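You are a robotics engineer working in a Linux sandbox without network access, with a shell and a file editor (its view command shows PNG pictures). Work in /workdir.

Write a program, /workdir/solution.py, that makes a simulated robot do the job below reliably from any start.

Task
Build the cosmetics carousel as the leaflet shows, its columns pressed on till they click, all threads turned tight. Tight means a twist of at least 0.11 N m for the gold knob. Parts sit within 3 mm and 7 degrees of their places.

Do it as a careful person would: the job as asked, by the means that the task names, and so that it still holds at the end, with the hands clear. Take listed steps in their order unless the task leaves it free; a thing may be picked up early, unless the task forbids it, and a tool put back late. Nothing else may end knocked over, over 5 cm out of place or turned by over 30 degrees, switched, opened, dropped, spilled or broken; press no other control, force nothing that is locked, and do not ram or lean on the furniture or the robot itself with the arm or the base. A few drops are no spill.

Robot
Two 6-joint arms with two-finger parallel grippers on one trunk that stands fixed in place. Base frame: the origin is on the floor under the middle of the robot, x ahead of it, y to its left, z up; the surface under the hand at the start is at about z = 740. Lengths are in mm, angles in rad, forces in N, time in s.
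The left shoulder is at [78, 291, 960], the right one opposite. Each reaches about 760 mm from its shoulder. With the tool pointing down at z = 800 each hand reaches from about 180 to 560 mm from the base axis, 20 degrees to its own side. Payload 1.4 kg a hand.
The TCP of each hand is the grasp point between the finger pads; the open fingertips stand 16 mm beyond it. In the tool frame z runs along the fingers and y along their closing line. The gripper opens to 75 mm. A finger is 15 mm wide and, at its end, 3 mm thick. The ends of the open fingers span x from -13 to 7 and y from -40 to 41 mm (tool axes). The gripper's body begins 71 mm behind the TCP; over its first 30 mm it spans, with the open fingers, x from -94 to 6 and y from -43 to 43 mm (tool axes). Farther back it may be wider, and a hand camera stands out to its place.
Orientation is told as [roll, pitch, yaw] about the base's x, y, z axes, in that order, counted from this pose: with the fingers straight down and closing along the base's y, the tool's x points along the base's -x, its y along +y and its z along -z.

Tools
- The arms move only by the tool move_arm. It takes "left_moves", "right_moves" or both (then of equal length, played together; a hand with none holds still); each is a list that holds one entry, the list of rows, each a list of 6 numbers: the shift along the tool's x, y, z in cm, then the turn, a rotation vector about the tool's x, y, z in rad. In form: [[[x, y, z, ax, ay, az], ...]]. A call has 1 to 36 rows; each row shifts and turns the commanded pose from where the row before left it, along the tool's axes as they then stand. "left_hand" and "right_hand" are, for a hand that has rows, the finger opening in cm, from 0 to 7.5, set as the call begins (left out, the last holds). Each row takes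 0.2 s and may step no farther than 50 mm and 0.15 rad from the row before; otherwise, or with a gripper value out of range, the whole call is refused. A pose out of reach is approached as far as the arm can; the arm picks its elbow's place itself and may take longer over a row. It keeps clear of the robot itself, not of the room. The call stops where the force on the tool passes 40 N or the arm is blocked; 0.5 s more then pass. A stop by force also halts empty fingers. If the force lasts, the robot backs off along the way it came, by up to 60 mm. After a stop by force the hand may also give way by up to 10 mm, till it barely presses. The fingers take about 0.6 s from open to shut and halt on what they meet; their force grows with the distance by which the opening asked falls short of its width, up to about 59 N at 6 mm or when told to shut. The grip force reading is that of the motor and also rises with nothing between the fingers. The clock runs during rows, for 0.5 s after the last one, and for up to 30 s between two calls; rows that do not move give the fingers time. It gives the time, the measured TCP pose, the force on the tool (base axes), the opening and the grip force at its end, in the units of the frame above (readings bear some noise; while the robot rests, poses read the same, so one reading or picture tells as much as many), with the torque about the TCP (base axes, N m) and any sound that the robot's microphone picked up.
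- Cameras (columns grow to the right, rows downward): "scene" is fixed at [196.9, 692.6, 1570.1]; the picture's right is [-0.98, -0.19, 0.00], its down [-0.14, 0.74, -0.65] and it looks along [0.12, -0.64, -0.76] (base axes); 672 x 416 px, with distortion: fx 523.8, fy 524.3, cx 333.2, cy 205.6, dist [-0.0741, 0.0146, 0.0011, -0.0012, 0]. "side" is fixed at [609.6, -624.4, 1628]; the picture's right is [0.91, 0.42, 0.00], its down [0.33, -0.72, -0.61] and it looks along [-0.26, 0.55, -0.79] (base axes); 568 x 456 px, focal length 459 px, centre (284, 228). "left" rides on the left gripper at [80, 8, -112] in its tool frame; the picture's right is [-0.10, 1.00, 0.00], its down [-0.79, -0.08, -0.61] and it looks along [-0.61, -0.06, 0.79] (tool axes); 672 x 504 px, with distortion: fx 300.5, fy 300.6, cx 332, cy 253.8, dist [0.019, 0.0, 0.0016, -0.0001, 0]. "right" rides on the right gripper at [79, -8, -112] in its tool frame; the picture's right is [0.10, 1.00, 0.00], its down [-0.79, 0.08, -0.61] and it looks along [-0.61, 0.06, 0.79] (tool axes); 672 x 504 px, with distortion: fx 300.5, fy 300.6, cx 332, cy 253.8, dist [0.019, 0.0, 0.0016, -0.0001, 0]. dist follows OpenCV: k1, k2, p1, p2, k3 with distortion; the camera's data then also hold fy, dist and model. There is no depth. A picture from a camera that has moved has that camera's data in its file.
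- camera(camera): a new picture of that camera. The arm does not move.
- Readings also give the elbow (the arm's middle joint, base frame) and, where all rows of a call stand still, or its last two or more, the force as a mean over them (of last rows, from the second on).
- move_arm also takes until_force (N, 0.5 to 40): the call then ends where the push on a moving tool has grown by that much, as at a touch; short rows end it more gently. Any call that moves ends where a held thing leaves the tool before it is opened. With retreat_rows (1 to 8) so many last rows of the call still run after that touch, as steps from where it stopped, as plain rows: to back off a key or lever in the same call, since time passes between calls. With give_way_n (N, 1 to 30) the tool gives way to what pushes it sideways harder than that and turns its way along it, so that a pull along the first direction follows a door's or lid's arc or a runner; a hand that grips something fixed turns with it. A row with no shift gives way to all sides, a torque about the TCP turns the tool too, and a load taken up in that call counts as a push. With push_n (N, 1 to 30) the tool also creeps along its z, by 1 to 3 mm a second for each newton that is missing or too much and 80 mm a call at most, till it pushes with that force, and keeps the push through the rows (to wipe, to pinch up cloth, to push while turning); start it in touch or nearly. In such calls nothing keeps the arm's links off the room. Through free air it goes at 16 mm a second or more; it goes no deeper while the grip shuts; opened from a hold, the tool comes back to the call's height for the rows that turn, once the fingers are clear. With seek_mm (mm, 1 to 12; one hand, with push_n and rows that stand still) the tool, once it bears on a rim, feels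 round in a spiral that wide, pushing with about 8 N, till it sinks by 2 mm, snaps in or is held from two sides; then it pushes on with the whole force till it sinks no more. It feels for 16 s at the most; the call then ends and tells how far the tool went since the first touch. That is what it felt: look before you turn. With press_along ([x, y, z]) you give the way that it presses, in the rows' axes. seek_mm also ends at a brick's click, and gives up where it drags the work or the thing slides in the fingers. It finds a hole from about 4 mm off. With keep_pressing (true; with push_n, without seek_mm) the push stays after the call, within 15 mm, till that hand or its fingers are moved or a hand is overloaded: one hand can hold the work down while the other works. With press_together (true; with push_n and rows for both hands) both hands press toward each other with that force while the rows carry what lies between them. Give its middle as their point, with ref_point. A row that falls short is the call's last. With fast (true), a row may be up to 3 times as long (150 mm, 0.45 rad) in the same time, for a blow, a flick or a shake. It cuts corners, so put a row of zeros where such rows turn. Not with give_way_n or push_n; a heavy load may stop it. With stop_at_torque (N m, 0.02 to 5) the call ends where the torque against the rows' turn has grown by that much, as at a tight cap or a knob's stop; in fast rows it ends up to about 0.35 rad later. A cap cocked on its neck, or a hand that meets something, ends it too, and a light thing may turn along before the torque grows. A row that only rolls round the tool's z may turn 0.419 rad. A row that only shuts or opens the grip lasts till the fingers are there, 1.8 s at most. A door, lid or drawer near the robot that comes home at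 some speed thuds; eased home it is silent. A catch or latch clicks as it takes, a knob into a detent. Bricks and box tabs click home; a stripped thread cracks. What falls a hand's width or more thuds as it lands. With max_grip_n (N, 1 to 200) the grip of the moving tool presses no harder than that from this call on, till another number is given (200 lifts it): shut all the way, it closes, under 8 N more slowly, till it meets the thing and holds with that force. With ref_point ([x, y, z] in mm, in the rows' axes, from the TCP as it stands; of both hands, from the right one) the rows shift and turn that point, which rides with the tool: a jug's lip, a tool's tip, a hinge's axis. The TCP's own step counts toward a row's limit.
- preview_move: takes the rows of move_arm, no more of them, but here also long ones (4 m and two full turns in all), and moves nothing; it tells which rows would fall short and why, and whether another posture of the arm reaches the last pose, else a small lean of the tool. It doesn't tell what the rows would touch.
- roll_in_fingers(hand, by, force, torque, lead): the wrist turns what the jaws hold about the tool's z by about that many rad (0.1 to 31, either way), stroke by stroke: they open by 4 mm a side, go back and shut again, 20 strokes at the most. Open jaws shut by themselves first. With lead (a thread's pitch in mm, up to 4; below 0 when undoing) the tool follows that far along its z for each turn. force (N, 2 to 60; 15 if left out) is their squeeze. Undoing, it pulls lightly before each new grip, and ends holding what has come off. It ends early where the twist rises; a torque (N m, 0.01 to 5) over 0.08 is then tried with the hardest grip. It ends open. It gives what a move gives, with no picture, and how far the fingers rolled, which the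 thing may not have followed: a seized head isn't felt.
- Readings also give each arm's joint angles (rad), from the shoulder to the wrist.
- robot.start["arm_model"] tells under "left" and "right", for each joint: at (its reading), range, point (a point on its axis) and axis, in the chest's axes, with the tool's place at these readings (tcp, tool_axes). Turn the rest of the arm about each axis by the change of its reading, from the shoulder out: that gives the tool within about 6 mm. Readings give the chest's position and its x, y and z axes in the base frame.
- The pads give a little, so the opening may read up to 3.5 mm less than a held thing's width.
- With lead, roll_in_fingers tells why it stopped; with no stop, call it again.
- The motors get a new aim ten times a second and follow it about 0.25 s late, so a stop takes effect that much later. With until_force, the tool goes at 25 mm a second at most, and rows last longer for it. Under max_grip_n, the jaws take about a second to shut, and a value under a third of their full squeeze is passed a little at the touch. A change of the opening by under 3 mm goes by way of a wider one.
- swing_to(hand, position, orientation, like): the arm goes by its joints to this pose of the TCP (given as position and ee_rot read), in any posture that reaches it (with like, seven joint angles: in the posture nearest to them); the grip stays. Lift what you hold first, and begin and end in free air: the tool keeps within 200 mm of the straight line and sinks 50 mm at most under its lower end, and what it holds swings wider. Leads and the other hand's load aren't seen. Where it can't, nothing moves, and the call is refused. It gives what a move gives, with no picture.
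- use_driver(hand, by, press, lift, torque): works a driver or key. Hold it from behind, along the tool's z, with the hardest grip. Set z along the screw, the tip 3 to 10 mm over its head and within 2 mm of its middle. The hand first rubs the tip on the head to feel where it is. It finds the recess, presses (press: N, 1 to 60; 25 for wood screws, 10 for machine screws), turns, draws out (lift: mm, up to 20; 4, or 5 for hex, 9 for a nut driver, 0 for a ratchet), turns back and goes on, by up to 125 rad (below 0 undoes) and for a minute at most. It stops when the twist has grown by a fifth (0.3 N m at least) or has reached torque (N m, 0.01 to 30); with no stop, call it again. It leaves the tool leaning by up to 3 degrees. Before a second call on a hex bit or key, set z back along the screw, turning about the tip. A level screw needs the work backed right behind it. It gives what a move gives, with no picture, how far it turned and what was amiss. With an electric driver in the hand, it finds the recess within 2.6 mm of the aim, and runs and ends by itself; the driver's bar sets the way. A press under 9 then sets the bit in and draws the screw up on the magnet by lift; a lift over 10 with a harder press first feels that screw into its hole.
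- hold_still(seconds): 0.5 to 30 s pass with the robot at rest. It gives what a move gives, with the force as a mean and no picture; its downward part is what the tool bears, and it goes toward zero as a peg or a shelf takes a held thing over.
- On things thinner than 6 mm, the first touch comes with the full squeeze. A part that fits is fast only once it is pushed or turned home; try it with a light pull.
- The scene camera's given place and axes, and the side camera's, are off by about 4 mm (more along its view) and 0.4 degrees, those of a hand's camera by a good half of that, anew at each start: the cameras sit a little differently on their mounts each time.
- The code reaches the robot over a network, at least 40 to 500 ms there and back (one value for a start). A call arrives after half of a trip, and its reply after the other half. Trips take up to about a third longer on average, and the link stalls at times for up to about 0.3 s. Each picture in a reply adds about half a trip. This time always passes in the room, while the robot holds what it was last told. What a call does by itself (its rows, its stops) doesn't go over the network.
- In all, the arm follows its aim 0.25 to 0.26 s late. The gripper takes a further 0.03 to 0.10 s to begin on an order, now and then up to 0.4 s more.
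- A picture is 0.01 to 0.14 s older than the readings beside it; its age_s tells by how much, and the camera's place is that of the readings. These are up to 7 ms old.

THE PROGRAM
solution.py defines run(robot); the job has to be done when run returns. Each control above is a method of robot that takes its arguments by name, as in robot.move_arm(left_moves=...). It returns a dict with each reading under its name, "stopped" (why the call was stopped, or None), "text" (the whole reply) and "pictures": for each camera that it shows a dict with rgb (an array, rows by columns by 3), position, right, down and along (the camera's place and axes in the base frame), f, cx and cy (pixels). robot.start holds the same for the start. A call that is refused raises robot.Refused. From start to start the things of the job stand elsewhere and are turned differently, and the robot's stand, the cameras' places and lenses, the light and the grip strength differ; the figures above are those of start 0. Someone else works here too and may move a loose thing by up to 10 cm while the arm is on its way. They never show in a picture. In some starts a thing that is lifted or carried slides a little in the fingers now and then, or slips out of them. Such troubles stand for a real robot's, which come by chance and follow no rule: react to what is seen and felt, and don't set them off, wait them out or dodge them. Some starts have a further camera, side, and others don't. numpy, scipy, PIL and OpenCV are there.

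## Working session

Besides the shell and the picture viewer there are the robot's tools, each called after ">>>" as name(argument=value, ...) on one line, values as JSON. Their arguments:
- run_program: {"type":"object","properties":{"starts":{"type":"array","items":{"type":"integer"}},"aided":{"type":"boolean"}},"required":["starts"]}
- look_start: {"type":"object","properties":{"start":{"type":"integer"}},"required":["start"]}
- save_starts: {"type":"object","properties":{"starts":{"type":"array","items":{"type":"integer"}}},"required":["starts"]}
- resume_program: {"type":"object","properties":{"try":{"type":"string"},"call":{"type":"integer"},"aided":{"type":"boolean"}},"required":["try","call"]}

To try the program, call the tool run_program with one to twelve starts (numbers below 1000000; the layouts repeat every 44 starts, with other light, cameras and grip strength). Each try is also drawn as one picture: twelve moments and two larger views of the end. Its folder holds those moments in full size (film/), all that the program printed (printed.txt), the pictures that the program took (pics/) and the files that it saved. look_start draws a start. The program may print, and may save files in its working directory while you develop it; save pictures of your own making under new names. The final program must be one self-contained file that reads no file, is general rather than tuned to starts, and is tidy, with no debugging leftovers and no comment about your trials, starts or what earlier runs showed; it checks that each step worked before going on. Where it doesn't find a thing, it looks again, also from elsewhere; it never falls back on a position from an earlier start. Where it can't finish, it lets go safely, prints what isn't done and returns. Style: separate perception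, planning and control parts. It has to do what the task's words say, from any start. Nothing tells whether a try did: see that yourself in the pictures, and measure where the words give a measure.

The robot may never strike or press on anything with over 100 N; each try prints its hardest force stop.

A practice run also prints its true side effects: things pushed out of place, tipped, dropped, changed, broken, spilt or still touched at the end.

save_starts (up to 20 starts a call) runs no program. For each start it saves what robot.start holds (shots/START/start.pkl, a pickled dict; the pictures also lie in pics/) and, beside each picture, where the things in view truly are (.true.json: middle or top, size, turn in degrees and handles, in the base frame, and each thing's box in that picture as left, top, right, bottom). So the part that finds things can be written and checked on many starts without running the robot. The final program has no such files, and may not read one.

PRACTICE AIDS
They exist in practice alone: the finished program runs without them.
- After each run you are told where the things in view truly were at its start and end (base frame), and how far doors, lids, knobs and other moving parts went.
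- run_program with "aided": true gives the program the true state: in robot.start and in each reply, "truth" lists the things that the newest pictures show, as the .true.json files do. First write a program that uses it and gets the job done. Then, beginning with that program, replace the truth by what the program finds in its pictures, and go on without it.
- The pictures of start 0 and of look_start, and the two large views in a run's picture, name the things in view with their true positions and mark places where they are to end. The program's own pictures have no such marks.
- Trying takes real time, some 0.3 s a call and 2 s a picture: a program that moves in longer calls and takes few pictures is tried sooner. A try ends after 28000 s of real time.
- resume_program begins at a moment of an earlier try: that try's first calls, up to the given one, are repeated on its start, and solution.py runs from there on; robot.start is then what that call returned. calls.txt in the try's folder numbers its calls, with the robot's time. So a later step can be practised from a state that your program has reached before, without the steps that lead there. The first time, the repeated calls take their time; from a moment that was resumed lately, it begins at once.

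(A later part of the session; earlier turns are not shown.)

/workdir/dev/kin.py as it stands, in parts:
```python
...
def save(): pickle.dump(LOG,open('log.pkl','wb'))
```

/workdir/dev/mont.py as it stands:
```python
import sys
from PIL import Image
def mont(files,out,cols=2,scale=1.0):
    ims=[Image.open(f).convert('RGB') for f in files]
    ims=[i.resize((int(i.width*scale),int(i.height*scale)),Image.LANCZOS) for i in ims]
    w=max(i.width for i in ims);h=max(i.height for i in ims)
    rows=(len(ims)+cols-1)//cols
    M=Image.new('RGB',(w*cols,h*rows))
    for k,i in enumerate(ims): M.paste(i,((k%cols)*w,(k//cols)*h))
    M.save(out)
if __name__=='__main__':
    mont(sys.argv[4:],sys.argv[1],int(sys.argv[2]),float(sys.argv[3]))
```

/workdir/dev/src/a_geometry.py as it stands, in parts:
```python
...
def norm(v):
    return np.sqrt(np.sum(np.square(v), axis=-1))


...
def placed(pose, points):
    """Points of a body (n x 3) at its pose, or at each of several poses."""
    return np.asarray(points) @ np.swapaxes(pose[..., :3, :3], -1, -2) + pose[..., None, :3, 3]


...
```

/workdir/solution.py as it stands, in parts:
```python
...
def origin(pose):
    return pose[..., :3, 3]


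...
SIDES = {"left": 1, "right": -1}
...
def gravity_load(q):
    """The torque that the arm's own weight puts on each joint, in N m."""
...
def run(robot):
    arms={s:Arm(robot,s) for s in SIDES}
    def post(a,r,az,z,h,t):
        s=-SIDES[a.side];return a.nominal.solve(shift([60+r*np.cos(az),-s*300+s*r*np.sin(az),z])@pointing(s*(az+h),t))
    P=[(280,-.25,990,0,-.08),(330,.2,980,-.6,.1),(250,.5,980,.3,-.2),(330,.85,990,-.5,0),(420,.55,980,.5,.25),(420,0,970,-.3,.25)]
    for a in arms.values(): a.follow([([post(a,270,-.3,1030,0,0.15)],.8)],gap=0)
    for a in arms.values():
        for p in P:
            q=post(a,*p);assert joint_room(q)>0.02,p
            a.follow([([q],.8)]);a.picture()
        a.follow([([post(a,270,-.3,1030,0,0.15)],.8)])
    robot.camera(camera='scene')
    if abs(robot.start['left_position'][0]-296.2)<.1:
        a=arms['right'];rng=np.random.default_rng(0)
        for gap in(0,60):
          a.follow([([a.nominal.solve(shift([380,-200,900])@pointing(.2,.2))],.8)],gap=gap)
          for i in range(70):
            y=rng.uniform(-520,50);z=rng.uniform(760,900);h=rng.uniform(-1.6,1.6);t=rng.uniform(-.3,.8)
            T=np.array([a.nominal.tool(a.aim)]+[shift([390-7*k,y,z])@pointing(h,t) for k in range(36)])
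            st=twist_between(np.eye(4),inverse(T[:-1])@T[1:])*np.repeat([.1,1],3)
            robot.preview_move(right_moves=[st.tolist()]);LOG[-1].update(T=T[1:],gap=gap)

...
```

>>> run_program(starts=[0,3,5,10,13,16,20,21,26,37,38,39], aided=true)

```text
start 0: the program ran to its end; ended at 75 s after 171 calls; force stops 0; side effects: none; picture: runs/011_start0/film.png
truly, at the start (base frame, mm): carousel foot middle [373.0, -19.0, 766.0], turned -88.0 degrees; glide ring middle [326.0, -228.0, 752.0], turned 176.0 degrees; large round tray middle [435.0, 228.0, 764.0], turned -88.0 degrees; medium round tray middle [498.0, -298.0, 764.0], turned 8.0 degrees; small round tray middle [214.0, 256.0, 764.0], turned -154.0 degrees; brush plate middle [319.0, -360.0, 763.0], turned -78.0 degrees; tall divider middle [238.0, 143.0, 781.0], turned 2.0 degrees; tall divider middle [239.0, 109.0, 781.0], turned 2.0 degrees; tall divider middle [240.0, 75.0, 781.0], turned 2.0 degrees; tall divider middle [241.0, 41.0, 781.0], turned 2.0 degrees; low divider middle [244.0, -67.0, 769.0], turned 2.0 degrees; low divider middle [245.0, -101.0, 769.0], turned 2.0 degrees; low divider middle [246.0, -135.0, 769.0], turned 2.0 degrees; low divider middle [247.0, -169.0, 769.0], turned 2.0 degrees; long bamboo column middle [508.0, -127.0, 787.0], turned -1.0 degrees; short bamboo column middle [339.0, -132.0, 772.0], turned -34.0 degrees
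truly, at the end (base frame, mm): carousel foot middle [373.0, -19.0, 766.0], turned -88.0 degrees; glide ring middle [326.0, -228.0, 752.0], turned 176.0 degrees; large round tray middle [435.0, 228.0, 764.0], turned -88.0 degrees; medium round tray middle [498.0, -298.0, 764.0], turned 8.0 degrees; small round tray middle [214.0, 256.0, 764.0], turned -154.0 degrees; brush plate middle [319.0, -360.0, 763.0], turned -78.0 degrees; tall divider middle [238.0, 143.0, 781.0], turned 2.0 degrees; tall divider middle [239.0, 109.0, 781.0], turned 2.0 degrees; tall divider middle [240.0, 75.0, 781.0], turned 2.0 degrees; tall divider middle [241.0, 41.0, 781.0], turned 2.0 degrees; low divider middle [244.0, -67.0, 769.0], turned 2.0 degrees; low divider middle [245.0, -101.0, 769.0], turned 2.0 degrees; low divider middle [246.0, -135.0, 769.0], turned 2.0 degrees; low divider middle [247.0, -169.0, 769.0], turned 2.0 degrees; long bamboo column middle [508.0, -127.0, 787.0], turned -1.0 degrees; short bamboo column middle [339.0, -132.0, 772.0], turned -34.0 degrees
real 101 cpu 1 sim 68

start 3: the program ran to its end; ended at 64 s after 29 calls; force stops 0; side effects: none; picture: runs/011_start3/film.png
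truly, at the start (base frame, mm): carousel foot middle [365.0, -80.0, 766.0], turned -90.0 degrees; glide ring middle [318.0, -239.0, 752.0], turned 75.0 degrees; large round tray middle [427.0, 195.0, 764.0], turned 97.0 degrees; medium round tray middle [483.0, -348.0, 764.0], turned 72.0 degrees; small round tray middle [252.0, 284.0, 764.0], turned 5.0 degrees; brush plate middle [235.0, -407.0, 763.0], turned -133.0 degrees; tall divider middle [235.0, 86.0, 781.0], turned 0.0 degrees; tall divider middle [235.0, 52.0, 781.0], turned 0.0 degrees; tall divider middle [235.0, 18.0, 781.0], turned 0.0 degrees; tall divider middle [235.0, -16.0, 781.0], turned 0.0 degrees; low divider middle [235.0, -124.0, 769.0], turned 0.0 degrees; low divider middle [235.0, -158.0, 769.0], turned 0.0 degrees; low divider middle [235.0, -192.0, 769.0], turned 0.0 degrees; low divider middle [235.0, -226.0, 769.0], turned 0.0 degrees; long bamboo column middle [189.0, 145.0, 787.0], turned 0.0 degrees; short bamboo column middle [464.0, -64.0, 772.0], turned 150.0 degrees
truly, at the end (base frame, mm): carousel foot middle [365.0, -80.0, 766.0], turned -90.0 degrees; glide ring middle [318.0, -239.0, 752.0], turned 75.0 degrees; large round tray middle [427.0, 195.0, 764.0], turned 97.0 degrees; medium round tray middle [483.0, -348.0, 764.0], turned 72.0 degrees; small round tray middle [252.0, 284.0, 764.0], turned 5.0 degrees; brush plate middle [235.0, -407.0, 763.0], turned -133.0 degrees; tall divider middle [235.0, 86.0, 781.0], turned 0.0 degrees; tall divider middle [235.0, 52.0, 781.0], turned 0.0 degrees; tall divider middle [235.0, 18.0, 781.0], turned 0.0 degrees; tall divider middle [235.0, -16.0, 781.0], turned 0.0 degrees; low divider middle [235.0, -124.0, 769.0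], turned 0.0 degrees; low divider middle [235.0, -158.0, 769.0], turned 0.0 degrees; low divider middle [235.0, -192.0, 769.0], turned 0.0 degrees; low divider middle [235.0, -226.0, 769.0], turned 0.0 degrees; long bamboo column middle [189.0, 145.0, 787.0], turned 0.0 degrees; short bamboo column middle [464.0, -64.0, 772.0], turned 150.0 degrees
real 62 cpu 1 sim 64

start 5: the program ran to its end; ended at 56 s after 29 calls; force stops 0; side effects: none; picture: runs/011_start5/film.png
truly, at the start (base frame, mm): carousel foot middle [473.0, 31.0, 766.0], turned -97.0 degrees; glide ring middle [521.0, -114.0, 752.0], turned 79.0 degrees; large round tray middle [537.0, 217.0, 764.0], turned -91.0 degrees; medium round tray middle [578.0, -268.0, 764.0], turned 99.0 degrees; small round tray middle [377.0, 347.0, 763.0], turned 83.0 degrees; brush plate middle [314.0, -280.0, 763.0], turned -19.0 degrees; tall divider middle [336.0, 141.0, 781.0], turned -1.0 degrees; tall divider middle [336.0, 107.0, 781.0], turned -1.0 degrees; tall divider middle [335.0, 73.0, 781.0], turned -1.0 degrees; tall divider middle [335.0, 39.0, 781.0], turned -1.0 degrees; low divider middle [333.0, -69.0, 769.0], turned -1.0 degrees; low divider middle [333.0, -103.0, 769.0], turned -1.0 degrees; low divider middle [332.0, -137.0, 769.0], turned -1.0 degrees; low divider middle [331.0, -171.0, 769.0], turned -1.0 degrees; long bamboo column middle [677.0, -51.0, 769.0], turned 174.0 degrees; short bamboo column middle [636.0, -132.0, 772.0], turned -162.0 degrees
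truly, at the end (base frame, mm): carousel foot middle [473.0, 31.0, 766.0], turned -97.0 degrees; glide ring middle [521.0, -114.0, 752.0], turned 79.0 degrees; large round tray middle [537.0, 217.0, 764.0], turned -91.0 degrees; medium round tray middle [578.0, -268.0, 764.0], turned 99.0 degrees; small round tray middle [377.0, 347.0, 763.0], turned 83.0 degrees; brush plate middle [314.0, -280.0, 763.0], turned -19.0 degrees; tall divider middle [336.0, 141.0, 781.0], turned -1.0 degrees; tall divider middle [336.0, 107.0, 781.0], turned -1.0 degrees; tall divider middle [335.0, 73.0, 781.0], turned -1.0 degrees; tall divider middle [335.0, 39.0, 781.0], turned -1.0 degrees; low divider middle [333.0, -69.0, 769.0], turned -1.0 degrees; low divider middle [333.0, -103.0, 769.0], turned -1.0 degrees; low divider middle [332.0, -137.0, 769.0], turned -1.0 degrees; low divider middle [331.0, -171.0, 769.0], turned -1.0 degrees; long bamboo column middle [677.0, -51.0, 769.0], turned 174.0 degrees; short bamboo column middle [636.0, -132.0, 772.0], turned -162.0 degrees
real 38 cpu 0 sim 56

start 10: the program ran to its end; ended at 60 s after 29 calls; force stops 0; side effects: none; picture: runs/011_start10/film.png
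truly, at the start (base frame, mm): carousel foot middle [414.0, -200.0, 766.0], turned -90.0 degrees; glide ring middle [385.0, -371.0, 752.0], turned 31.0 degrees; large round tray middle [483.0, 45.0, 764.0], turned -90.0 degrees; medium round tray middle [525.0, -504.0, 764.0], turned 75.0 degrees; small round tray middle [261.0, 143.0, 764.0], turned -127.0 degrees; brush plate middle [260.0, -449.0, 763.0], turned 126.0 degrees; tall divider middle [283.0, -35.0, 781.0], turned 0.0 degrees; tall divider middle [283.0, -69.0, 781.0], turned 0.0 degrees; tall divider middle [284.0, -103.0, 781.0], turned 0.0 degrees; tall divider middle [284.0, -137.0, 781.0], turned 0.0 degrees; low divider middle [284.0, -245.0, 769.0], turned 0.0 degrees; low divider middle [284.0, -279.0, 769.0], turned 0.0 degrees; low divider middle [284.0, -313.0, 769.0], turned 0.0 degrees; low divider middle [284.0, -347.0, 769.0], turned 0.0 degrees; long bamboo column middle [627.0, -317.0, 769.0], turned 180.0 degrees; short bamboo column middle [463.0, -72.0, 772.0], turned -177.0 degrees
truly, at the end (base frame, mm): carousel foot middle [414.0, -200.0, 766.0], turned -90.0 degrees; glide ring middle [385.0, -371.0, 752.0], turned 31.0 degrees; large round tray middle [483.0, 45.0, 764.0], turned -90.0 degrees; medium round tray middle [525.0, -504.0, 764.0], turned 75.0 degrees; small round tray middle [261.0, 143.0, 764.0], turned -127.0 degrees; brush plate middle [260.0, -449.0, 763.0], turned 126.0 degrees; tall divider middle [283.0, -35.0, 781.0], turned 0.0 degrees; tall divider middle [283.0, -69.0, 781.0], turned 0.0 degrees; tall divider middle [284.0, -103.0, 781.0], turned 0.0 degrees; tall divider middle [284.0, -137.0, 781.0], turned 0.0 degrees; low divider middle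 [284.0, -245.0, 769.0], turned 0.0 degrees; low divider middle [284.0, -279.0, 769.0], turned 0.0 degrees; low divider middle [284.0, -313.0, 769.0], turned 0.0 degrees; low divider middle [284.0, -347.0, 769.0], turned 0.0 degrees; long bamboo column middle [627.0, -317.0, 769.0], turned 180.0 degrees; short bamboo column middle [463.0, -72.0, 772.0], turned -177.0 degrees
real 40 cpu 1 sim 60

start 13: the program ran to its end; ended at 61 s after 29 calls; force stops 0; side effects: none; picture: runs/011_start13/film.png
truly, at the start (base frame, mm): carousel foot middle [465.0, -130.0, 766.0], turned -90.0 degrees; glide ring middle [533.0, -263.0, 752.0], turned 144.0 degrees; large round tray middle [556.0, 159.0, 764.0], turned 93.0 degrees; medium round tray middle [535.0, -422.0, 764.0], turned -80.0 degrees; small round tray middle [367.0, 180.0, 764.0], turned 23.0 degrees; brush plate middle [329.0, -412.0, 763.0], turned 123.0 degrees; tall divider middle [335.0, 36.0, 781.0], turned 0.0 degrees; tall divider middle [335.0, 2.0, 781.0], turned 0.0 degrees; tall divider middle [335.0, -32.0, 781.0], turned 0.0 degrees; tall divider middle [335.0, -66.0, 781.0], turned 0.0 degrees; low divider middle [335.0, -174.0, 769.0], turned 0.0 degrees; low divider middle [335.0, -208.0, 769.0], turned 0.0 degrees; low divider middle [335.0, -242.0, 769.0], turned 0.0 degrees; low divider middle [335.0, -276.0, 769.0], turned 0.0 degrees; long bamboo column middle [509.0, -4.0, 787.0], turned -117.0 degrees; short bamboo column middle [425.0, -23.0, 772.0], turned 137.0 degrees
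truly, at the end (base frame, mm): carousel foot middle [465.0, -130.0, 766.0], turned -90.0 degrees; glide ring middle [533.0, -263.0, 752.0], turned 144.0 degrees; large round tray middle [556.0, 159.0, 764.0], turned 93.0 degrees; medium round tray middle [535.0, -422.0, 764.0], turned -80.0 degrees; small round tray middle [367.0, 180.0, 764.0], turned 23.0 degrees; brush plate middle [329.0, -412.0, 763.0], turned 123.0 degrees; tall divider middle [335.0, 36.0, 781.0], turned 0.0 degrees; tall divider middle [335.0, 2.0, 781.0], turned 0.0 degrees; tall divider middle [335.0, -32.0, 781.0], turned 0.0 degrees; tall divider middle [335.0, -66.0, 781.0], turned 0.0 degrees; low divider middle [335.0, -174.0, 769.0], turned 0.0 degrees; low divider middle [335.0, -208.0, 769.0], turned 0.0 degrees; low divider middle [335.0, -242.0, 769.0], turned 0.0 degrees; low divider middle [335.0, -276.0, 769.0], turned 0.0 degrees; long bamboo column middle [509.0, -4.0, 787.0], turned -117.0 degrees; short bamboo column middle [425.0, -23.0, 772.0], turned 137.0 degrees
real 55 cpu 1 sim 60

start 16: the program ran to its end; ended at 66 s after 29 calls; force stops 0; side effects: none; picture: runs/011_start16/film.png
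truly, at the start (base frame, mm): carousel foot middle [423.0, -119.0, 766.0], turned 6.0 degrees; glide ring middle [344.0, -340.0, 752.0], turned -166.0 degrees; large round tray middle [499.0, 134.0, 764.0], turned -88.0 degrees; medium round tray middle [531.0, -428.0, 764.0], turned -153.0 degrees; small round tray middle [299.0, 181.0, 764.0], turned 73.0 degrees; brush plate middle [354.0, -463.0, 763.0], turned 17.0 degrees; tall divider middle [278.0, 37.0, 781.0], turned 2.0 degrees; tall divider middle [279.0, 3.0, 781.0], turned 2.0 degrees; tall divider middle [280.0, -31.0, 781.0], turned 2.0 degrees; tall divider middle [281.0, -65.0, 781.0], turned 2.0 degrees; low divider middle [285.0, -173.0, 769.0], turned 2.0 degrees; low divider middle [286.0, -207.0, 769.0], turned 2.0 degrees; low divider middle [287.0, -241.0, 769.0], turned 2.0 degrees; low divider middle [288.0, -275.0, 769.0], turned 2.0 degrees; long bamboo column middle [452.0, -302.0, 787.0], turned -115.0 degrees; short bamboo column middle [619.0, -179.0, 753.0], turned -57.0 degrees
truly, at the end (base frame, mm): carousel foot middle [423.0, -119.0, 766.0], turned 6.0 degrees; glide ring middle [344.0, -340.0, 752.0], turned -166.0 degrees; large round tray middle [499.0, 134.0, 764.0], turned -88.0 degrees; medium round tray middle [531.0, -428.0, 764.0], turned -153.0 degrees; small round tray middle [299.0, 181.0, 764.0], turned 73.0 degrees; brush plate middle [354.0, -463.0, 763.0], turned 17.0 degrees; tall divider middle [278.0, 37.0, 781.0], turned 2.0 degrees; tall divider middle [279.0, 3.0, 781.0], turned 2.0 degrees; tall divider middle [280.0, -31.0, 781.0], turned 2.0 degrees; tall divider middle [281.0, -65.0, 781.0], turned 2.0 degrees; low divider middle [285.0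, -173.0, 769.0], turned 2.0 degrees; low divider middle [286.0, -207.0, 769.0], turned 2.0 degrees; low divider middle [287.0, -241.0, 769.0], turned 2.0 degrees; low divider middle [288.0, -275.0, 769.0], turned 2.0 degrees; long bamboo column middle [452.0, -302.0, 787.0], turned -115.0 degrees; short bamboo column middle [619.0, -179.0, 753.0], turned -57.0 degrees
real 61 cpu 0 sim 66

start 20: the program ran to its end; ended at 65 s after 29 calls; force stops 0; side effects: none; picture: runs/011_start20/film.png
truly, at the start (base frame, mm): carousel foot middle [458.0, -200.0, 766.0], turned -90.0 degrees; glide ring middle [640.0, -305.0, 752.0], turned -4.0 degrees; large round tray middle [528.0, 82.0, 764.0], turned 7.0 degrees; medium round tray middle [527.0, -490.0, 764.0], turned -72.0 degrees; small round tray middle [349.0, 205.0, 761.0], turned -159.0 degrees; brush plate middle [302.0, -450.0, 763.0], turned 58.0 degrees; tall divider middle [327.0, -35.0, 781.0], turned 0.0 degrees; tall divider middle [327.0, -69.0, 781.0], turned 0.0 degrees; tall divider middle [327.0, -103.0, 781.0], turned 0.0 degrees; tall divider middle [327.0, -137.0, 781.0], turned 0.0 degrees; low divider middle [328.0, -245.0, 769.0], turned 0.0 degrees; low divider middle [328.0, -279.0, 769.0], turned 0.0 degrees; low divider middle [329.0, -313.0, 769.0], turned 0.0 degrees; low divider middle [329.0, -347.0, 769.0], turned 0.0 degrees; long bamboo column middle [391.0, 22.0, 787.0], turned 134.0 degrees; short bamboo column middle [534.0, -75.0, 772.0], turned 64.0 degrees
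truly, at the end (base frame, mm): carousel foot middle [458.0, -200.0, 766.0], turned -90.0 degrees; glide ring middle [640.0, -305.0, 752.0], turned -4.0 degrees; large round tray middle [528.0, 82.0, 764.0], turned 7.0 degrees; medium round tray middle [527.0, -490.0, 764.0], turned -72.0 degrees; small round tray middle [349.0, 205.0, 761.0], turned -159.0 degrees; brush plate middle [302.0, -450.0, 763.0], turned 58.0 degrees; tall divider middle [327.0, -35.0, 781.0], turned 0.0 degrees; tall divider middle [327.0, -69.0, 781.0], turned 0.0 degrees; tall divider middle [327.0, -103.0, 781.0], turned 0.0 degrees; tall divider middle [327.0, -137.0, 781.0], turned 0.0 degrees; low divider middle [328.0, -245.0, 769.0], turned 0.0 degrees; low divider middle [328.0, -279.0, 769.0], turned 0.0 degrees; low divider middle [329.0, -313.0, 769.0], turned 0.0 degrees; low divider middle [329.0, -347.0, 769.0], turned 0.0 degrees; long bamboo column middle [391.0, 22.0, 787.0], turned 134.0 degrees; short bamboo column middle [534.0, -75.0, 772.0], turned 64.0 degrees
real 59 cpu 1 sim 65

start 21: the program ran to its end; ended at 59 s after 29 calls; force stops 0; side effects: none; picture: runs/011_start21/film.png
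truly, at the start (base frame, mm): carousel foot middle [495.0, -19.0, 766.0], turned -95.0 degrees; glide ring middle [488.0, -147.0, 752.0], turned -89.0 degrees; large round tray middle [482.0, 297.0, 764.0], turned -12.0 degrees; medium round tray middle [479.0, -327.0, 764.0], turned -127.0 degrees; small round tray middle [270.0, 249.0, 764.0], turned -14.0 degrees; brush plate middle [270.0, -364.0, 763.0], turned 170.0 degrees; tall divider middle [285.0, 136.0, 781.0], turned 0.0 degrees; tall divider middle [285.0, 102.0, 781.0], turned 0.0 degrees; tall divider middle [285.0, 68.0, 781.0], turned 0.0 degrees; tall divider middle [285.0, 34.0, 781.0], turned 0.0 degrees; low divider middle [285.0, -74.0, 769.0], turned 0.0 degrees; low divider middle [285.0, -108.0, 769.0], turned 0.0 degrees; low divider middle [285.0, -142.0, 769.0], turned 0.0 degrees; low divider middle [285.0, -176.0, 769.0], turned 0.0 degrees; long bamboo column middle [616.0, -51.0, 779.0], turned 161.0 degrees; short bamboo column middle [621.0, -254.0, 751.0], turned -19.0 degrees
truly, at the end (base frame, mm): carousel foot middle [495.0, -19.0, 766.0], turned -95.0 degrees; glide ring middle [488.0, -147.0, 752.0], turned -89.0 degrees; large round tray middle [482.0, 297.0, 764.0], turned -12.0 degrees; medium round tray middle [479.0, -327.0, 764.0], turned -127.0 degrees; small round tray middle [270.0, 249.0, 764.0], turned -14.0 degrees; brush plate middle [270.0, -364.0, 763.0], turned 170.0 degrees; tall divider middle [285.0, 136.0, 781.0], turned 0.0 degrees; tall divider middle [285.0, 102.0, 781.0], turned 0.0 degrees; tall divider middle [285.0, 68.0, 781.0], turned 0.0 degrees; tall divider middle [285.0, 34.0, 781.0], turned 0.0 degrees; low divider middle [285.0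, -74.0, 769.0], turned 0.0 degrees; low divider middle [285.0, -108.0, 769.0], turned 0.0 degrees; low divider middle [285.0, -142.0, 769.0], turned 0.0 degrees; low divider middle [285.0, -176.0, 769.0], turned 0.0 degrees; long bamboo column middle [616.0, -51.0, 779.0], turned 161.0 degrees; short bamboo column middle [621.0, -254.0, 751.0], turned -19.0 degrees
real 57 cpu 1 sim 58

start 26: the program ran to its end; ended at 64 s after 29 calls; force stops 0; side effects: none; picture: runs/011_start26/film.png
truly, at the start (base frame, mm): carousel foot middle [515.0, 20.0, 766.0], turned -90.0 degrees; glide ring middle [641.0, -85.0, 752.0], turned -173.0 degrees; large round tray middle [600.0, 234.0, 764.0], turned 119.0 degrees; medium round tray middle [586.0, -274.0, 764.0], turned 87.0 degrees; small round tray middle [372.0, 279.0, 764.0], turned 175.0 degrees; brush plate middle [400.0, -308.0, 763.0], turned -103.0 degrees; tall divider middle [385.0, 186.0, 781.0], turned 0.0 degrees; tall divider middle [385.0, 152.0, 781.0], turned 0.0 degrees; tall divider middle [385.0, 118.0, 781.0], turned 0.0 degrees; tall divider middle [385.0, 84.0, 781.0], turned 0.0 degrees; low divider middle [385.0, -24.0, 769.0], turned 0.0 degrees; low divider middle [385.0, -58.0, 769.0], turned 0.0 degrees; low divider middle [385.0, -92.0, 769.0], turned 0.0 degrees; low divider middle [385.0, -126.0, 769.0], turned 0.0 degrees; long bamboo column middle [692.0, 20.0, 787.0], turned 74.0 degrees; short bamboo column middle [627.0, 5.0, 772.0], turned 178.0 degrees
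truly, at the end (base frame, mm): carousel foot middle [515.0, 20.0, 766.0], turned -90.0 degrees; glide ring middle [641.0, -85.0, 752.0], turned -173.0 degrees; large round tray middle [600.0, 234.0, 764.0], turned 119.0 degrees; medium round tray middle [586.0, -274.0, 764.0], turned 87.0 degrees; small round tray middle [372.0, 279.0, 764.0], turned 175.0 degrees; brush plate middle [400.0, -308.0, 763.0], turned -103.0 degrees; tall divider middle [385.0, 186.0, 781.0], turned 0.0 degrees; tall divider middle [385.0, 152.0, 781.0], turned 0.0 degrees; tall divider middle [385.0, 118.0, 781.0], turned 0.0 degrees; tall divider middle [385.0, 84.0, 781.0], turned 0.0 degrees; low divider middle [385.0, -24.0, 769.0], turned 0.0 degrees; low divider middle [385.0, -58.0, 769.0], turned 0.0 degrees; low divider middle [385.0, -92.0, 769.0], turned 0.0 degrees; low divider middle [385.0, -126.0, 769.0], turned 0.0 degrees; long bamboo column middle [692.0, 20.0, 787.0], turned 74.0 degrees; short bamboo column middle [627.0, 5.0, 772.0], turned 178.0 degrees
real 59 cpu 1 sim 64

start 37: the program ran to its end; ended at 57 s after 29 calls; force stops 0; side effects: none; picture: runs/011_start37/film.png
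truly, at the start (base frame, mm): carousel foot middle [471.0, -27.0, 766.0], turned -90.0 degrees; glide ring middle [487.0, -156.0, 752.0], turned 19.0 degrees; large round tray middle [556.0, 261.0, 764.0], turned -10.0 degrees; medium round tray middle [560.0, -283.0, 764.0], turned -90.0 degrees; small round tray middle [354.0, 305.0, 764.0], turned 52.0 degrees; brush plate middle [391.0, -285.0, 763.0], turned -33.0 degrees; tall divider middle [342.0, 139.0, 781.0], turned 0.0 degrees; tall divider middle [342.0, 105.0, 781.0], turned 0.0 degrees; tall divider middle [342.0, 71.0, 781.0], turned 0.0 degrees; tall divider middle [341.0, 37.0, 781.0], turned 0.0 degrees; low divider middle [341.0, -71.0, 769.0], turned 0.0 degrees; low divider middle [341.0, -105.0, 769.0], turned 0.0 degrees; low divider middle [341.0, -139.0, 769.0], turned 0.0 degrees; low divider middle [340.0, -173.0, 769.0], turned 0.0 degrees; long bamboo column middle [421.0, 109.0, 787.0], turned 180.0 degrees; short bamboo column middle [674.0, -140.0, 756.0], turned 90.0 degrees
truly, at the end (base frame, mm): carousel foot middle [471.0, -27.0, 766.0], turned -90.0 degrees; glide ring middle [487.0, -156.0, 752.0], turned 19.0 degrees; large round tray middle [556.0, 261.0, 764.0], turned -10.0 degrees; medium round tray middle [560.0, -283.0, 764.0], turned -90.0 degrees; small round tray middle [354.0, 305.0, 764.0], turned 52.0 degrees; brush plate middle [391.0, -285.0, 763.0], turned -33.0 degrees; tall divider middle [342.0, 139.0, 781.0], turned 0.0 degrees; tall divider middle [342.0, 105.0, 781.0], turned 0.0 degrees; tall divider middle [342.0, 71.0, 781.0], turned 0.0 degrees; tall divider middle [341.0, 37.0, 781.0], turned 0.0 degrees; low divider middle [341.0, -71.0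, 769.0], turned 0.0 degrees; low divider middle [341.0, -105.0, 769.0], turned 0.0 degrees; low divider middle [341.0, -139.0, 769.0], turned 0.0 degrees; low divider middle [340.0, -173.0, 769.0], turned 0.0 degrees; long bamboo column middle [421.0, 109.0, 787.0], turned 180.0 degrees; short bamboo column middle [674.0, -140.0, 756.0], turned 90.0 degrees
real 55 cpu 1 sim 56

start 38: the program ran to its end; ended at 60 s after 29 calls; force stops 0; side effects: none; picture: runs/011_start38/film.png
truly, at the start (base frame, mm): carousel foot middle [583.0, -15.0, 766.0], turned -170.0 degrees; glide ring middle [480.0, -185.0, 752.0], turned -90.0 degrees; large round tray middle [598.0, 254.0, 764.0], turned -139.0 degrees; medium round tray middle [626.0, -293.0, 764.0], turned -122.0 degrees; small round tray middle [398.0, 228.0, 764.0], turned -87.0 degrees; brush plate middle [421.0, -338.0, 763.0], turned -6.0 degrees; tall divider middle [385.0, 136.0, 781.0], turned 0.0 degrees; tall divider middle [385.0, 102.0, 781.0], turned 0.0 degrees; tall divider middle [385.0, 68.0, 781.0], turned 0.0 degrees; tall divider middle [385.0, 34.0, 781.0], turned 0.0 degrees; low divider middle [385.0, -74.0, 769.0], turned 0.0 degrees; low divider middle [385.0, -108.0, 769.0], turned 0.0 degrees; low divider middle [385.0, -142.0, 769.0], turned 0.0 degrees; low divider middle [385.0, -176.0, 769.0], turned 0.0 degrees; long bamboo column middle [565.0, 97.0, 787.0], turned -157.0 degrees; short bamboo column middle [721.0, -153.0, 754.0], turned -173.0 degrees
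truly, at the end (base frame, mm): carousel foot middle [583.0, -15.0, 766.0], turned -170.0 degrees; glide ring middle [480.0, -185.0, 752.0], turned -90.0 degrees; large round tray middle [598.0, 254.0, 764.0], turned -139.0 degrees; medium round tray middle [626.0, -293.0, 764.0], turned -122.0 degrees; small round tray middle [398.0, 228.0, 764.0], turned -87.0 degrees; brush plate middle [421.0, -338.0, 763.0], turned -6.0 degrees; tall divider middle [385.0, 136.0, 781.0], turned 0.0 degrees; tall divider middle [385.0, 102.0, 781.0], turned 0.0 degrees; tall divider middle [385.0, 68.0, 781.0], turned 0.0 degrees; tall divider middle [385.0, 34.0, 781.0], turned 0.0 degrees; low divider middle [385.0, -74.0, 769.0], turned 0.0 degrees; low divider middle [385.0, -108.0, 769.0], turned 0.0 degrees; low divider middle [385.0, -142.0, 769.0], turned 0.0 degrees; low divider middle [385.0, -176.0, 769.0], turned 0.0 degrees; long bamboo column middle [565.0, 97.0, 787.0], turned -157.0 degrees; short bamboo column middle [721.0, -153.0, 754.0], turned -173.0 degrees
real 56 cpu 1 sim 59

start 39: the program ran to its end; ended at 65 s after 29 calls; force stops 0; side effects: none; picture: runs/011_start39/film.png
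truly, at the start (base frame, mm): carousel foot middle [517.0, -104.0, 766.0], turned -89.0 degrees; glide ring middle [580.0, -230.0, 752.0], turned -46.0 degrees; large round tray middle [602.0, 237.0, 764.0], turned 105.0 degrees; medium round tray middle [614.0, -356.0, 764.0], turned -89.0 degrees; small round tray middle [401.0, 232.0, 764.0], turned 1.0 degrees; brush plate middle [372.0, -409.0, 763.0], turned -42.0 degrees; tall divider middle [383.0, 59.0, 781.0], turned 1.0 degrees; tall divider middle [384.0, 25.0, 781.0], turned 1.0 degrees; tall divider middle [385.0, -9.0, 781.0], turned 1.0 degrees; tall divider middle [386.0, -43.0, 781.0], turned 1.0 degrees; low divider middle [389.0, -151.0, 769.0], turned 1.0 degrees; low divider middle [389.0, -185.0, 769.0], turned 1.0 degrees; low divider middle [390.0, -219.0, 769.0], turned 1.0 degrees; low divider middle [391.0, -253.0, 769.0], turned 1.0 degrees; long bamboo column middle [462.0, -266.0, 787.0], turned -103.0 degrees; short bamboo column middle [721.0, -154.0, 751.0], turned -148.0 degrees
truly, at the end (base frame, mm): carousel foot middle [517.0, -104.0, 766.0], turned -89.0 degrees; glide ring middle [580.0, -230.0, 752.0], turned -46.0 degrees; large round tray middle [602.0, 237.0, 764.0], turned 105.0 degrees; medium round tray middle [614.0, -356.0, 764.0], turned -89.0 degrees; small round tray middle [401.0, 232.0, 764.0], turned 1.0 degrees; brush plate middle [372.0, -409.0, 763.0], turned -42.0 degrees; tall divider middle [383.0, 59.0, 781.0], turned 1.0 degrees; tall divider middle [384.0, 25.0, 781.0], turned 1.0 degrees; tall divider middle [385.0, -9.0, 781.0], turned 1.0 degrees; tall divider middle [386.0, -43.0, 781.0], turned 1.0 degrees; low divider middle [389.0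, -151.0, 769.0], turned 1.0 degrees; low divider middle [389.0, -185.0, 769.0], turned 1.0 degrees; low divider middle [390.0, -219.0, 769.0], turned 1.0 degrees; low divider middle [391.0, -253.0, 769.0], turned 1.0 degrees; long bamboo column middle [462.0, -266.0, 787.0], turned -103.0 degrees; short bamboo column middle [721.0, -154.0, 751.0], turned -148.0 degrees
real 61 cpu 0 sim 65
```

```bash
cd /workdir; python3 dev/mont.py dev/m.png 3 0.9 $(ls runs/011_start38/pics/*right.png | sed -n '2,7p') $(ls runs/011_start5/pics/*left.png | sed -n '3p;5p;6p'); cat > dev/slab.py <<'E'
import sys;sys.path.insert(0,'.')
from solution import *
import re,glob
L=pickle.load(open('runs/011_start0/log.pkl','rb'));D=[]
for e in L:
    if e['call']=='preview_move':
        t=e['out']['text'];m=re.search(r'fall short: row ([\d, ]+)',t)
        rows=[int(x) for x in m.group(1).replace(',',' ').split()] if m else []
        if rows and 'body' in t and rows[0]>1:D.append((e['T'][rows[0]-1],e['gap'],len(rows)))
        elif rows:print(t[:160])
print(len(D))
for T,g,n in D[:0]:print(origin(T),g)
pickle.dump(D,open('dev/slab.pkl','wb'))
R=[]
for f in sorted(glob.glob('runs/011*/log.pkl')):
    L=[e for e in pickle.load(open(f,'rb')) if e.get('follow')]
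    for side in SIDES:
        E=[e for e in L if e['side']==side]
        for e in E:R.append(np.r_[(e['aims'][-2]-e['q'])*1e3,gravity_load(e['q']),(e['q']-e['aim'])*1e3,np.abs(e['aims'][-2]-e['aims'][-7])])
R=np.array(R)
for j in range(6):
    for s in(1,-1):
        k=(R[:,j]*s>0)&(R[:,18+j]>.03);x=np.abs(R[k,6+j]);y=R[k,j]*s;c=np.linalg.lstsq(np.c_[x*0+1,x],y,rcond=None)[0];print(j+1,s,k.sum(),c,np.std(y-c[0]-c[1]*x).round(1),'load',np.percentile(x,[0,50,100]),'err',R[k,12+j].mean().round(1),R[k,12+j].std().round(1))
E
python3 dev/slab.py | cut -c1-170 | tail -22
```

```text
right hand would fall short: row 1, 2, 3, 4, 5, 6, 7, 8, 9, 10, 11, 12, 13, 14, 15, 16, 17, 18, 19, 20, 21, 22, 23, 24, 25, 26, 27, 28, 29, 30, 31, 32, 33, 34, 
right hand would fall short: row 1, 2, 3, 4, 5, 6, 7, 8, 9, 10, 11, 12, 13, 14, 15, 16, 17, 18, 19, 20, 21, 22, 23, 24, 25, 26, 27, 28, 29, 30, 31, 32, 33, 34, 
right hand would fall short: row 17, 18, 19, 20, 21, 22, 23, 24, 25, 26, 27, 28, 29, 30, 31, 32, 33, 34, 35, 36 (row 17: joint 6 at its end (1 is at the shoulde
right hand would fall short: row 1, 2, 31, 32, 33, 34, 35, 36 (row 1: joint 4 at its end (1 is at the shoulder); short by 10.0 mm and 0.035 rad; no clear postur
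right hand would fall short: row 32, 33, 34, 35, 36 (row 32: joint 6 at its end (1 is at the shoulder); short by 8.0 mm and 0.0 rad; no clear posture reaches th
right hand would fall short: row 1, 2, 3, 4, 30, 31, 32, 33, 34, 35, 36 (row 1: joint 4 at its end (1 is at the shoulder); short by 20.0 mm and 0.07 rad; no cle
right hand would fall short: row 12, 13, 14, 15, 16, 17, 18, 19, 20, 21, 22, 23, 24, 25, 26, 27, 28, 29, 30, 31, 32, 33, 34, 35, 36 (row 12: joint 6 at its end 
right hand would fall short: row 1, 2, 3, 4, 5, 6, 7, 8, 9, 10, 11, 12, 13, 14, 15, 16, 17, 18, 19, 20, 21, 22, 23, 24, 25, 26, 27, 28, 29, 30, 31, 32, 33, 34, 
right hand would fall short: row 13, 14, 15, 16, 17, 18, 19, 20, 21, 22, 23, 24, 25, 26, 27, 28, 29, 30, 31, 32, 33, 34, 35, 36 (row 13: joint 6 at its end (1 i
right hand would fall short: row 19, 20, 21, 22, 23, 24, 25, 26, 27, 28, 29, 30, 31, 32, 33, 34, 35, 36 (row 19: joint 6 at its end (1 is at the shoulder); shor
right hand would fall short: row 1, 2, 3, 4, 5, 6, 7, 8, 9, 10, 11, 12, 13, 14, 15, 16, 17, 18, 19, 20, 21, 22, 23, 24, 25, 26, 27, 28, 29, 30, 31, 32, 33, 34, 
right hand would fall short: row 21, 22, 23, 24, 25, 26, 27, 28, 29, 30, 31, 32, 33, 34, 35, 36 (row 21: joint 6 at its end (1 is at the shoulder); short by 7.0
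right hand would fall short: row 25, 26, 27, 28, 29, 30, 31, 32, 33, 34, 35, 36 (row 25: joint 6 at its end (1 is at the shoulder); short by 8.0 mm and 0.0 rad;
right hand would fall short: row 11, 12, 13, 14, 15, 16, 17, 18, 19, 20, 21, 22, 23, 24, 25, 26, 27, 28, 29, 30, 31, 32, 33, 34, 35, 36 (row 11: joint 6 at its 
right hand would fall short: row 3, 4, 5, 6, 7, 8, 9, 10, 11, 12, 13, 14, 15, 16, 17, 18, 19, 20, 21, 22, 23, 24, 25, 26, 27, 28, 29, 30, 31, 32, 33, 34, 35, 36
right hand would fall short: row 19, 20, 21, 22, 23, 24, 25, 26, 27, 28, 29, 30, 31, 32, 33, 34, 35, 36 (row 19: joint 6 at its end (1 is at the shoulder); shor
right hand would fall short: row 26, 27, 28, 29, 30, 31, 32, 33, 34, 35, 36 (row 26: joint 6 at its end (1 is at the shoulder); short by 7.0 mm and 0.0 rad; no 
right hand would fall short: row 22, 23, 24, 25, 26, 27, 28, 29, 30, 31, 32, 33, 34, 35, 36 (row 22: joint 6 at its end (1 is at the shoulder); short by 9.0 mm 
101Traceback (most recent call last):
  File "/workdir/dev/slab.py", line 19, in <module>
    for e in E:R.append(np.r_[(e['aims'][-2]-e['q'])*1e3,gravity_load(e['q']),(e['q']-e['aim'])*1e3,np.abs(e['aims'][-2]-e['aims'][-7])])
                                                                                                                         ~~~~~~~~~^^^^
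IndexError: index -7 is out of bounds for axis 0 with size 5
```

View /workdir/dev/m.png

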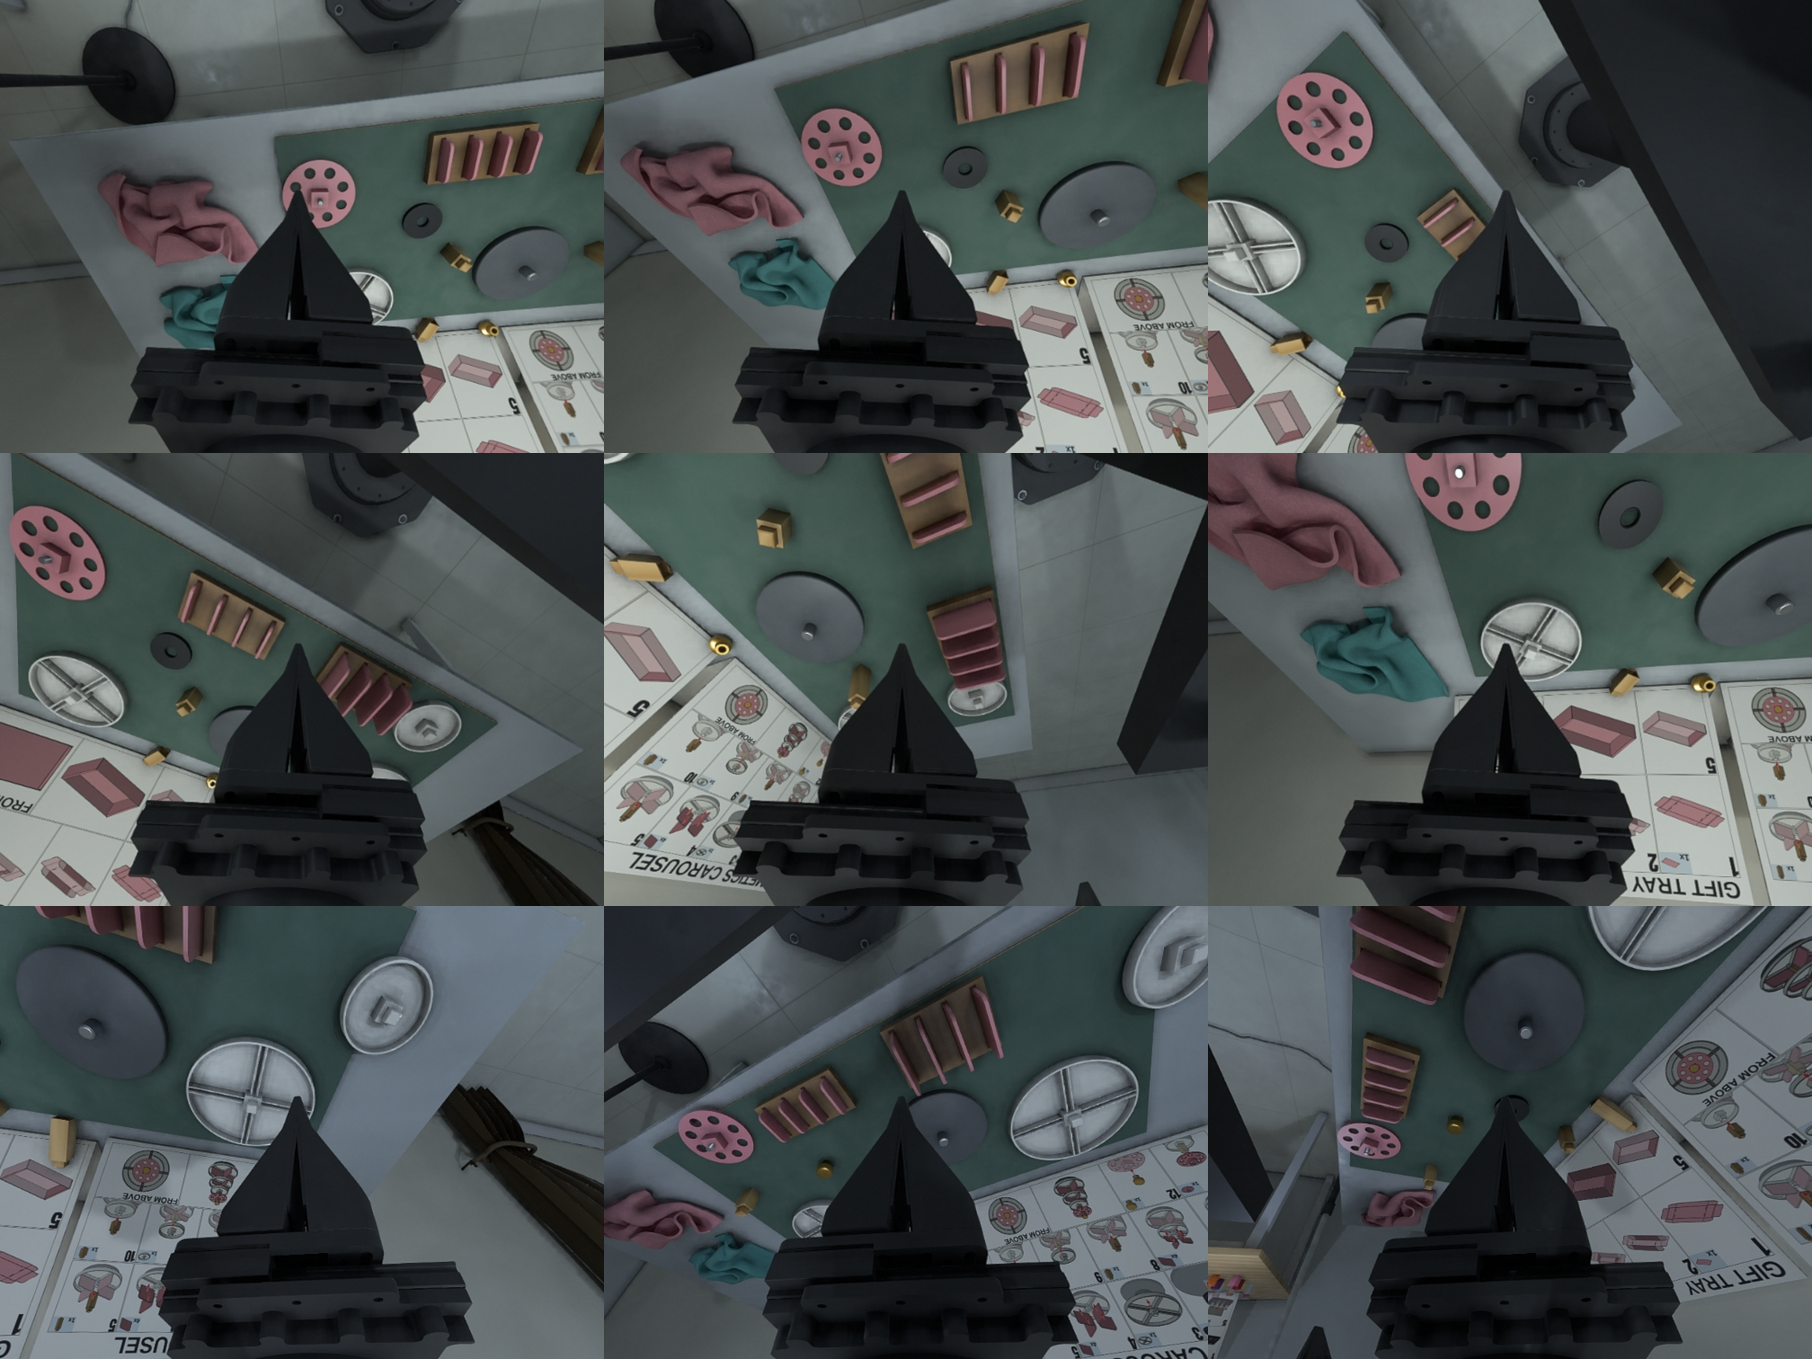

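```bash
cd /workdir; sed -i "s/elif rows:print(t\[:160\])/elif rows:pass/; s/if e.get('follow')\]/if e.get('follow') and len(e['aims'])>7]/" dev/slab.py; cat >> dev/slab.py <<'E'
def hand(gap):
    r=[]
    for s in(1,-1):
        for x,z,t in((1,11,3),(-7,11,3),(1,0,3.5),(-15,0,3.5),(0,-16,4.5),(-14,-16,4.5),(-27,-16,4.5),(-3,-38,8),(-21,-38,8),(-39,-38,8),(-6,-60,12),(-30,-60,12),(-54,-60,12)):r.append((x,s*(gap/2+t),z,t))
        for x in(9,-97):r.append((x*1+(0 if x>0 else 12),s*34,-80,12))
        r.append((-40,s*30,-84,15))
    r+=[(9,0,-80,12),(-85,0,-90,18),(-44,0,-120,31),(-44,0,-166,33),(85,-8,-119,15),(55,-5,-120,6),(25,-3,-120,6)]
    return np.array(r,float)
from scipy.optimize import least_squares
def dist(p,full=False):
    o=[]
    for T,g,n in D:
        H=hand(g);P=placed(T,H[:,:3]);d=np.stack([P[:,0]-p[0],np.maximum(P[:,2]-p[1],p[2]-P[:,2]),np.abs(P[:,1])-p[3]],1);s=norm(np.maximum(d,0))+np.minimum(d.max(1),0)-H[:,3]
        s2=norm(P[:,:2]-[60,-300])-p[4]-H[:,3]+1e3*(P[:,2]<p[1])
        o.append((min(s.min(),s2.min()),s.argmin() if s.min()<s2.min() else -1))
    return np.array(o) if full else np.array(o)[:,0]
r=least_squares(dist,[155,885,800,430,50],loss='soft_l1',f_scale=4);print(r.x);o=dist(r.x,True)
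for k in np.unique(o[:,1]):print(k,hand(0)[int(k)],np.sort(o[o[:,1]==k,0]).round())
E
python3 dev/slab.py | cut -c1-250; python3 - <<'E'
import glob,cv2,numpy as np
from PIL import Image
C=[]
for f in sorted(glob.glob('/workdir/runs/009*/pics/*t.png'))+sorted(glob.glob('/workdir/runs/011*/pics/*t.png')):
    a=np.array(Image.open(f).convert('RGB'));l=np.log(a+4.);m=((l[...,2]-l[...,1]<-1.0)&(l[...,0]>l[...,1])&(a[...,0]>50)).astype(np.uint8)
    n,_,st,c=cv2.connectedComponentsWithStats(cv2.morphologyEx(m,cv2.MORPH_CLOSE,np.ones((5,5))))
    if n>1:
        k=1+st[1:,4].argmax();x,y=c[k].astype(int);r=int(max(st[k,2:4])*.8)+4
        if r<x<672-r and r<y<504-r and st[k,4]>.5*st[k,2]*st[k,3] and .7<st[k,2]/st[k,3]<1.4:C.append((st[k,4]*(1+(y>200)*3),cv2.resize((255*(a[y-r:y+r,x-r:x+r]/255)**.7).astype(np.uint8),(200,200),interpolation=cv2.INTER_CUBIC)))
C.sort(key=lambda c:-c[0]);I=[c[1] for c in C[:21]]
Image.fromarray(np.vstack([np.hstack(I[i:i+7]) for i in(0,7,14)])).save('/workdir/dev/m.png')
E
```

```text
101
1 1 92 [10.02  0.  ] 2.3 load [0. 0. 0.] err -1.7 2.2
1 -1 81 [9.3 0. ] 2.2 load [0. 0. 0.] err 1.3 2.1
2 1 53 [5.91 1.63] 3.3 load [7.34 8.41 9.97] err 4.3 3.1
2 -1 45 [-622.05  113.1 ] 1.0 load [5.6  5.68 5.74] err 0.7 3.9
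3 1 28 [1886.4  -350.46] 4.0 load [5.32 5.34 5.37] err 1.2 4.9
3 -1 59 [26.53 -1.44] 5.9 load [5.04 5.33 5.51] err -0.1 5.6
4 1 36 [ 21.3  -26.55] 3.3 load [0.14 0.25 0.26] err 0.0 3.3
4 -1 52 [16.31 -0.97] 3.8 load [0.12 0.25 0.38] err 0.7 3.7
5 1 13 [18.04 -4.27] 1.8 load [0.   0.07 0.07] err -3.8 1.6
5 -1 12 [15.42 14.43] 2.2 load [0.   0.   0.07] err 2.1 2.0
6 1 90 [17.88  0.  ] 3.4 load [0. 0. 0.] err -3.6 3.7
6 -1 79 [17.68  0.  ] 3.1 load [0. 0. 0.] err 3.6 3.1
[159.26 860.15 780.1  434.64  57.81]
-1.0 [  25.   -3. -120.    6.] [-12. -10.  -7.  -4.  -2.  -1.  -1.  -1.  -1.   1.   1.   6.   6.   9.  10.  13.]
0.0 [ 1.  3. 11.  3.] [-1.  0.  0.  3.]
2.0 [1.  3.5 0.  3.5] [0. 1. 3.]
4.0 [  0.    4.5 -16.    4.5] [-2. -1. -0. -0.  3.  4.]
7.0 [ -3.   8. -38.   8.] [-3.  1.  1.  2.  4.]
10.0 [ -6.  12. -60.  12.] [-2. -2. -0. -0.  1.  1.  4.  4.  5.  5.]
13.0 [  9.  34. -80.  12.] [-14. -13. -13. -12.  -7.  -5.  -1.   0.   1.   2.   2.]
16.0 [ 1. -3. 11.  3.] [-4. -3. -3. -1.  0.  1.  1.  1.  3.]
17.0 [-7. -3. 11.  3.] [-1.]
18.0 [ 1.  -3.5  0.   3.5] [-4. -0.  0.]
20.0 [  0.   -4.5 -16.    4.5] [-1.  0.  3.  4.  5.]
23.0 [ -3.  -8. -38.   8.] [1. 6.]
26.0 [ -6. -12. -60.  12.] [4.]
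29.0 [  9. -34. -80.  12.] [-16. -14. -11.  -5.  -2.]
30.0 [-85. -34. -80.  12.] [-8.]
36.0 [  85.   -8. -119.   15.] [-5. -5. -4. -3. -2. -2.  0.  1.  1.  2.  2.  2.  2.  2.  2.  5.  5.  5.  6.]Traceback (most recent call last):
  File "<stdin>", line 11, in <module>
    return _nx.concatenate(arrs, 0, dtype=dtype, casting=casting)
           ~~~~~~~~~~~~~~~^^^^^^^^^^^^^^^^^^^^^^^^^^^^^^^^^^^^^^^
ValueError: all the input array dimensions except for the concatenation axis must match exactly, but along dimension 1, the array at index 0 has size 1400 and the array at index 2 has size 1200
```

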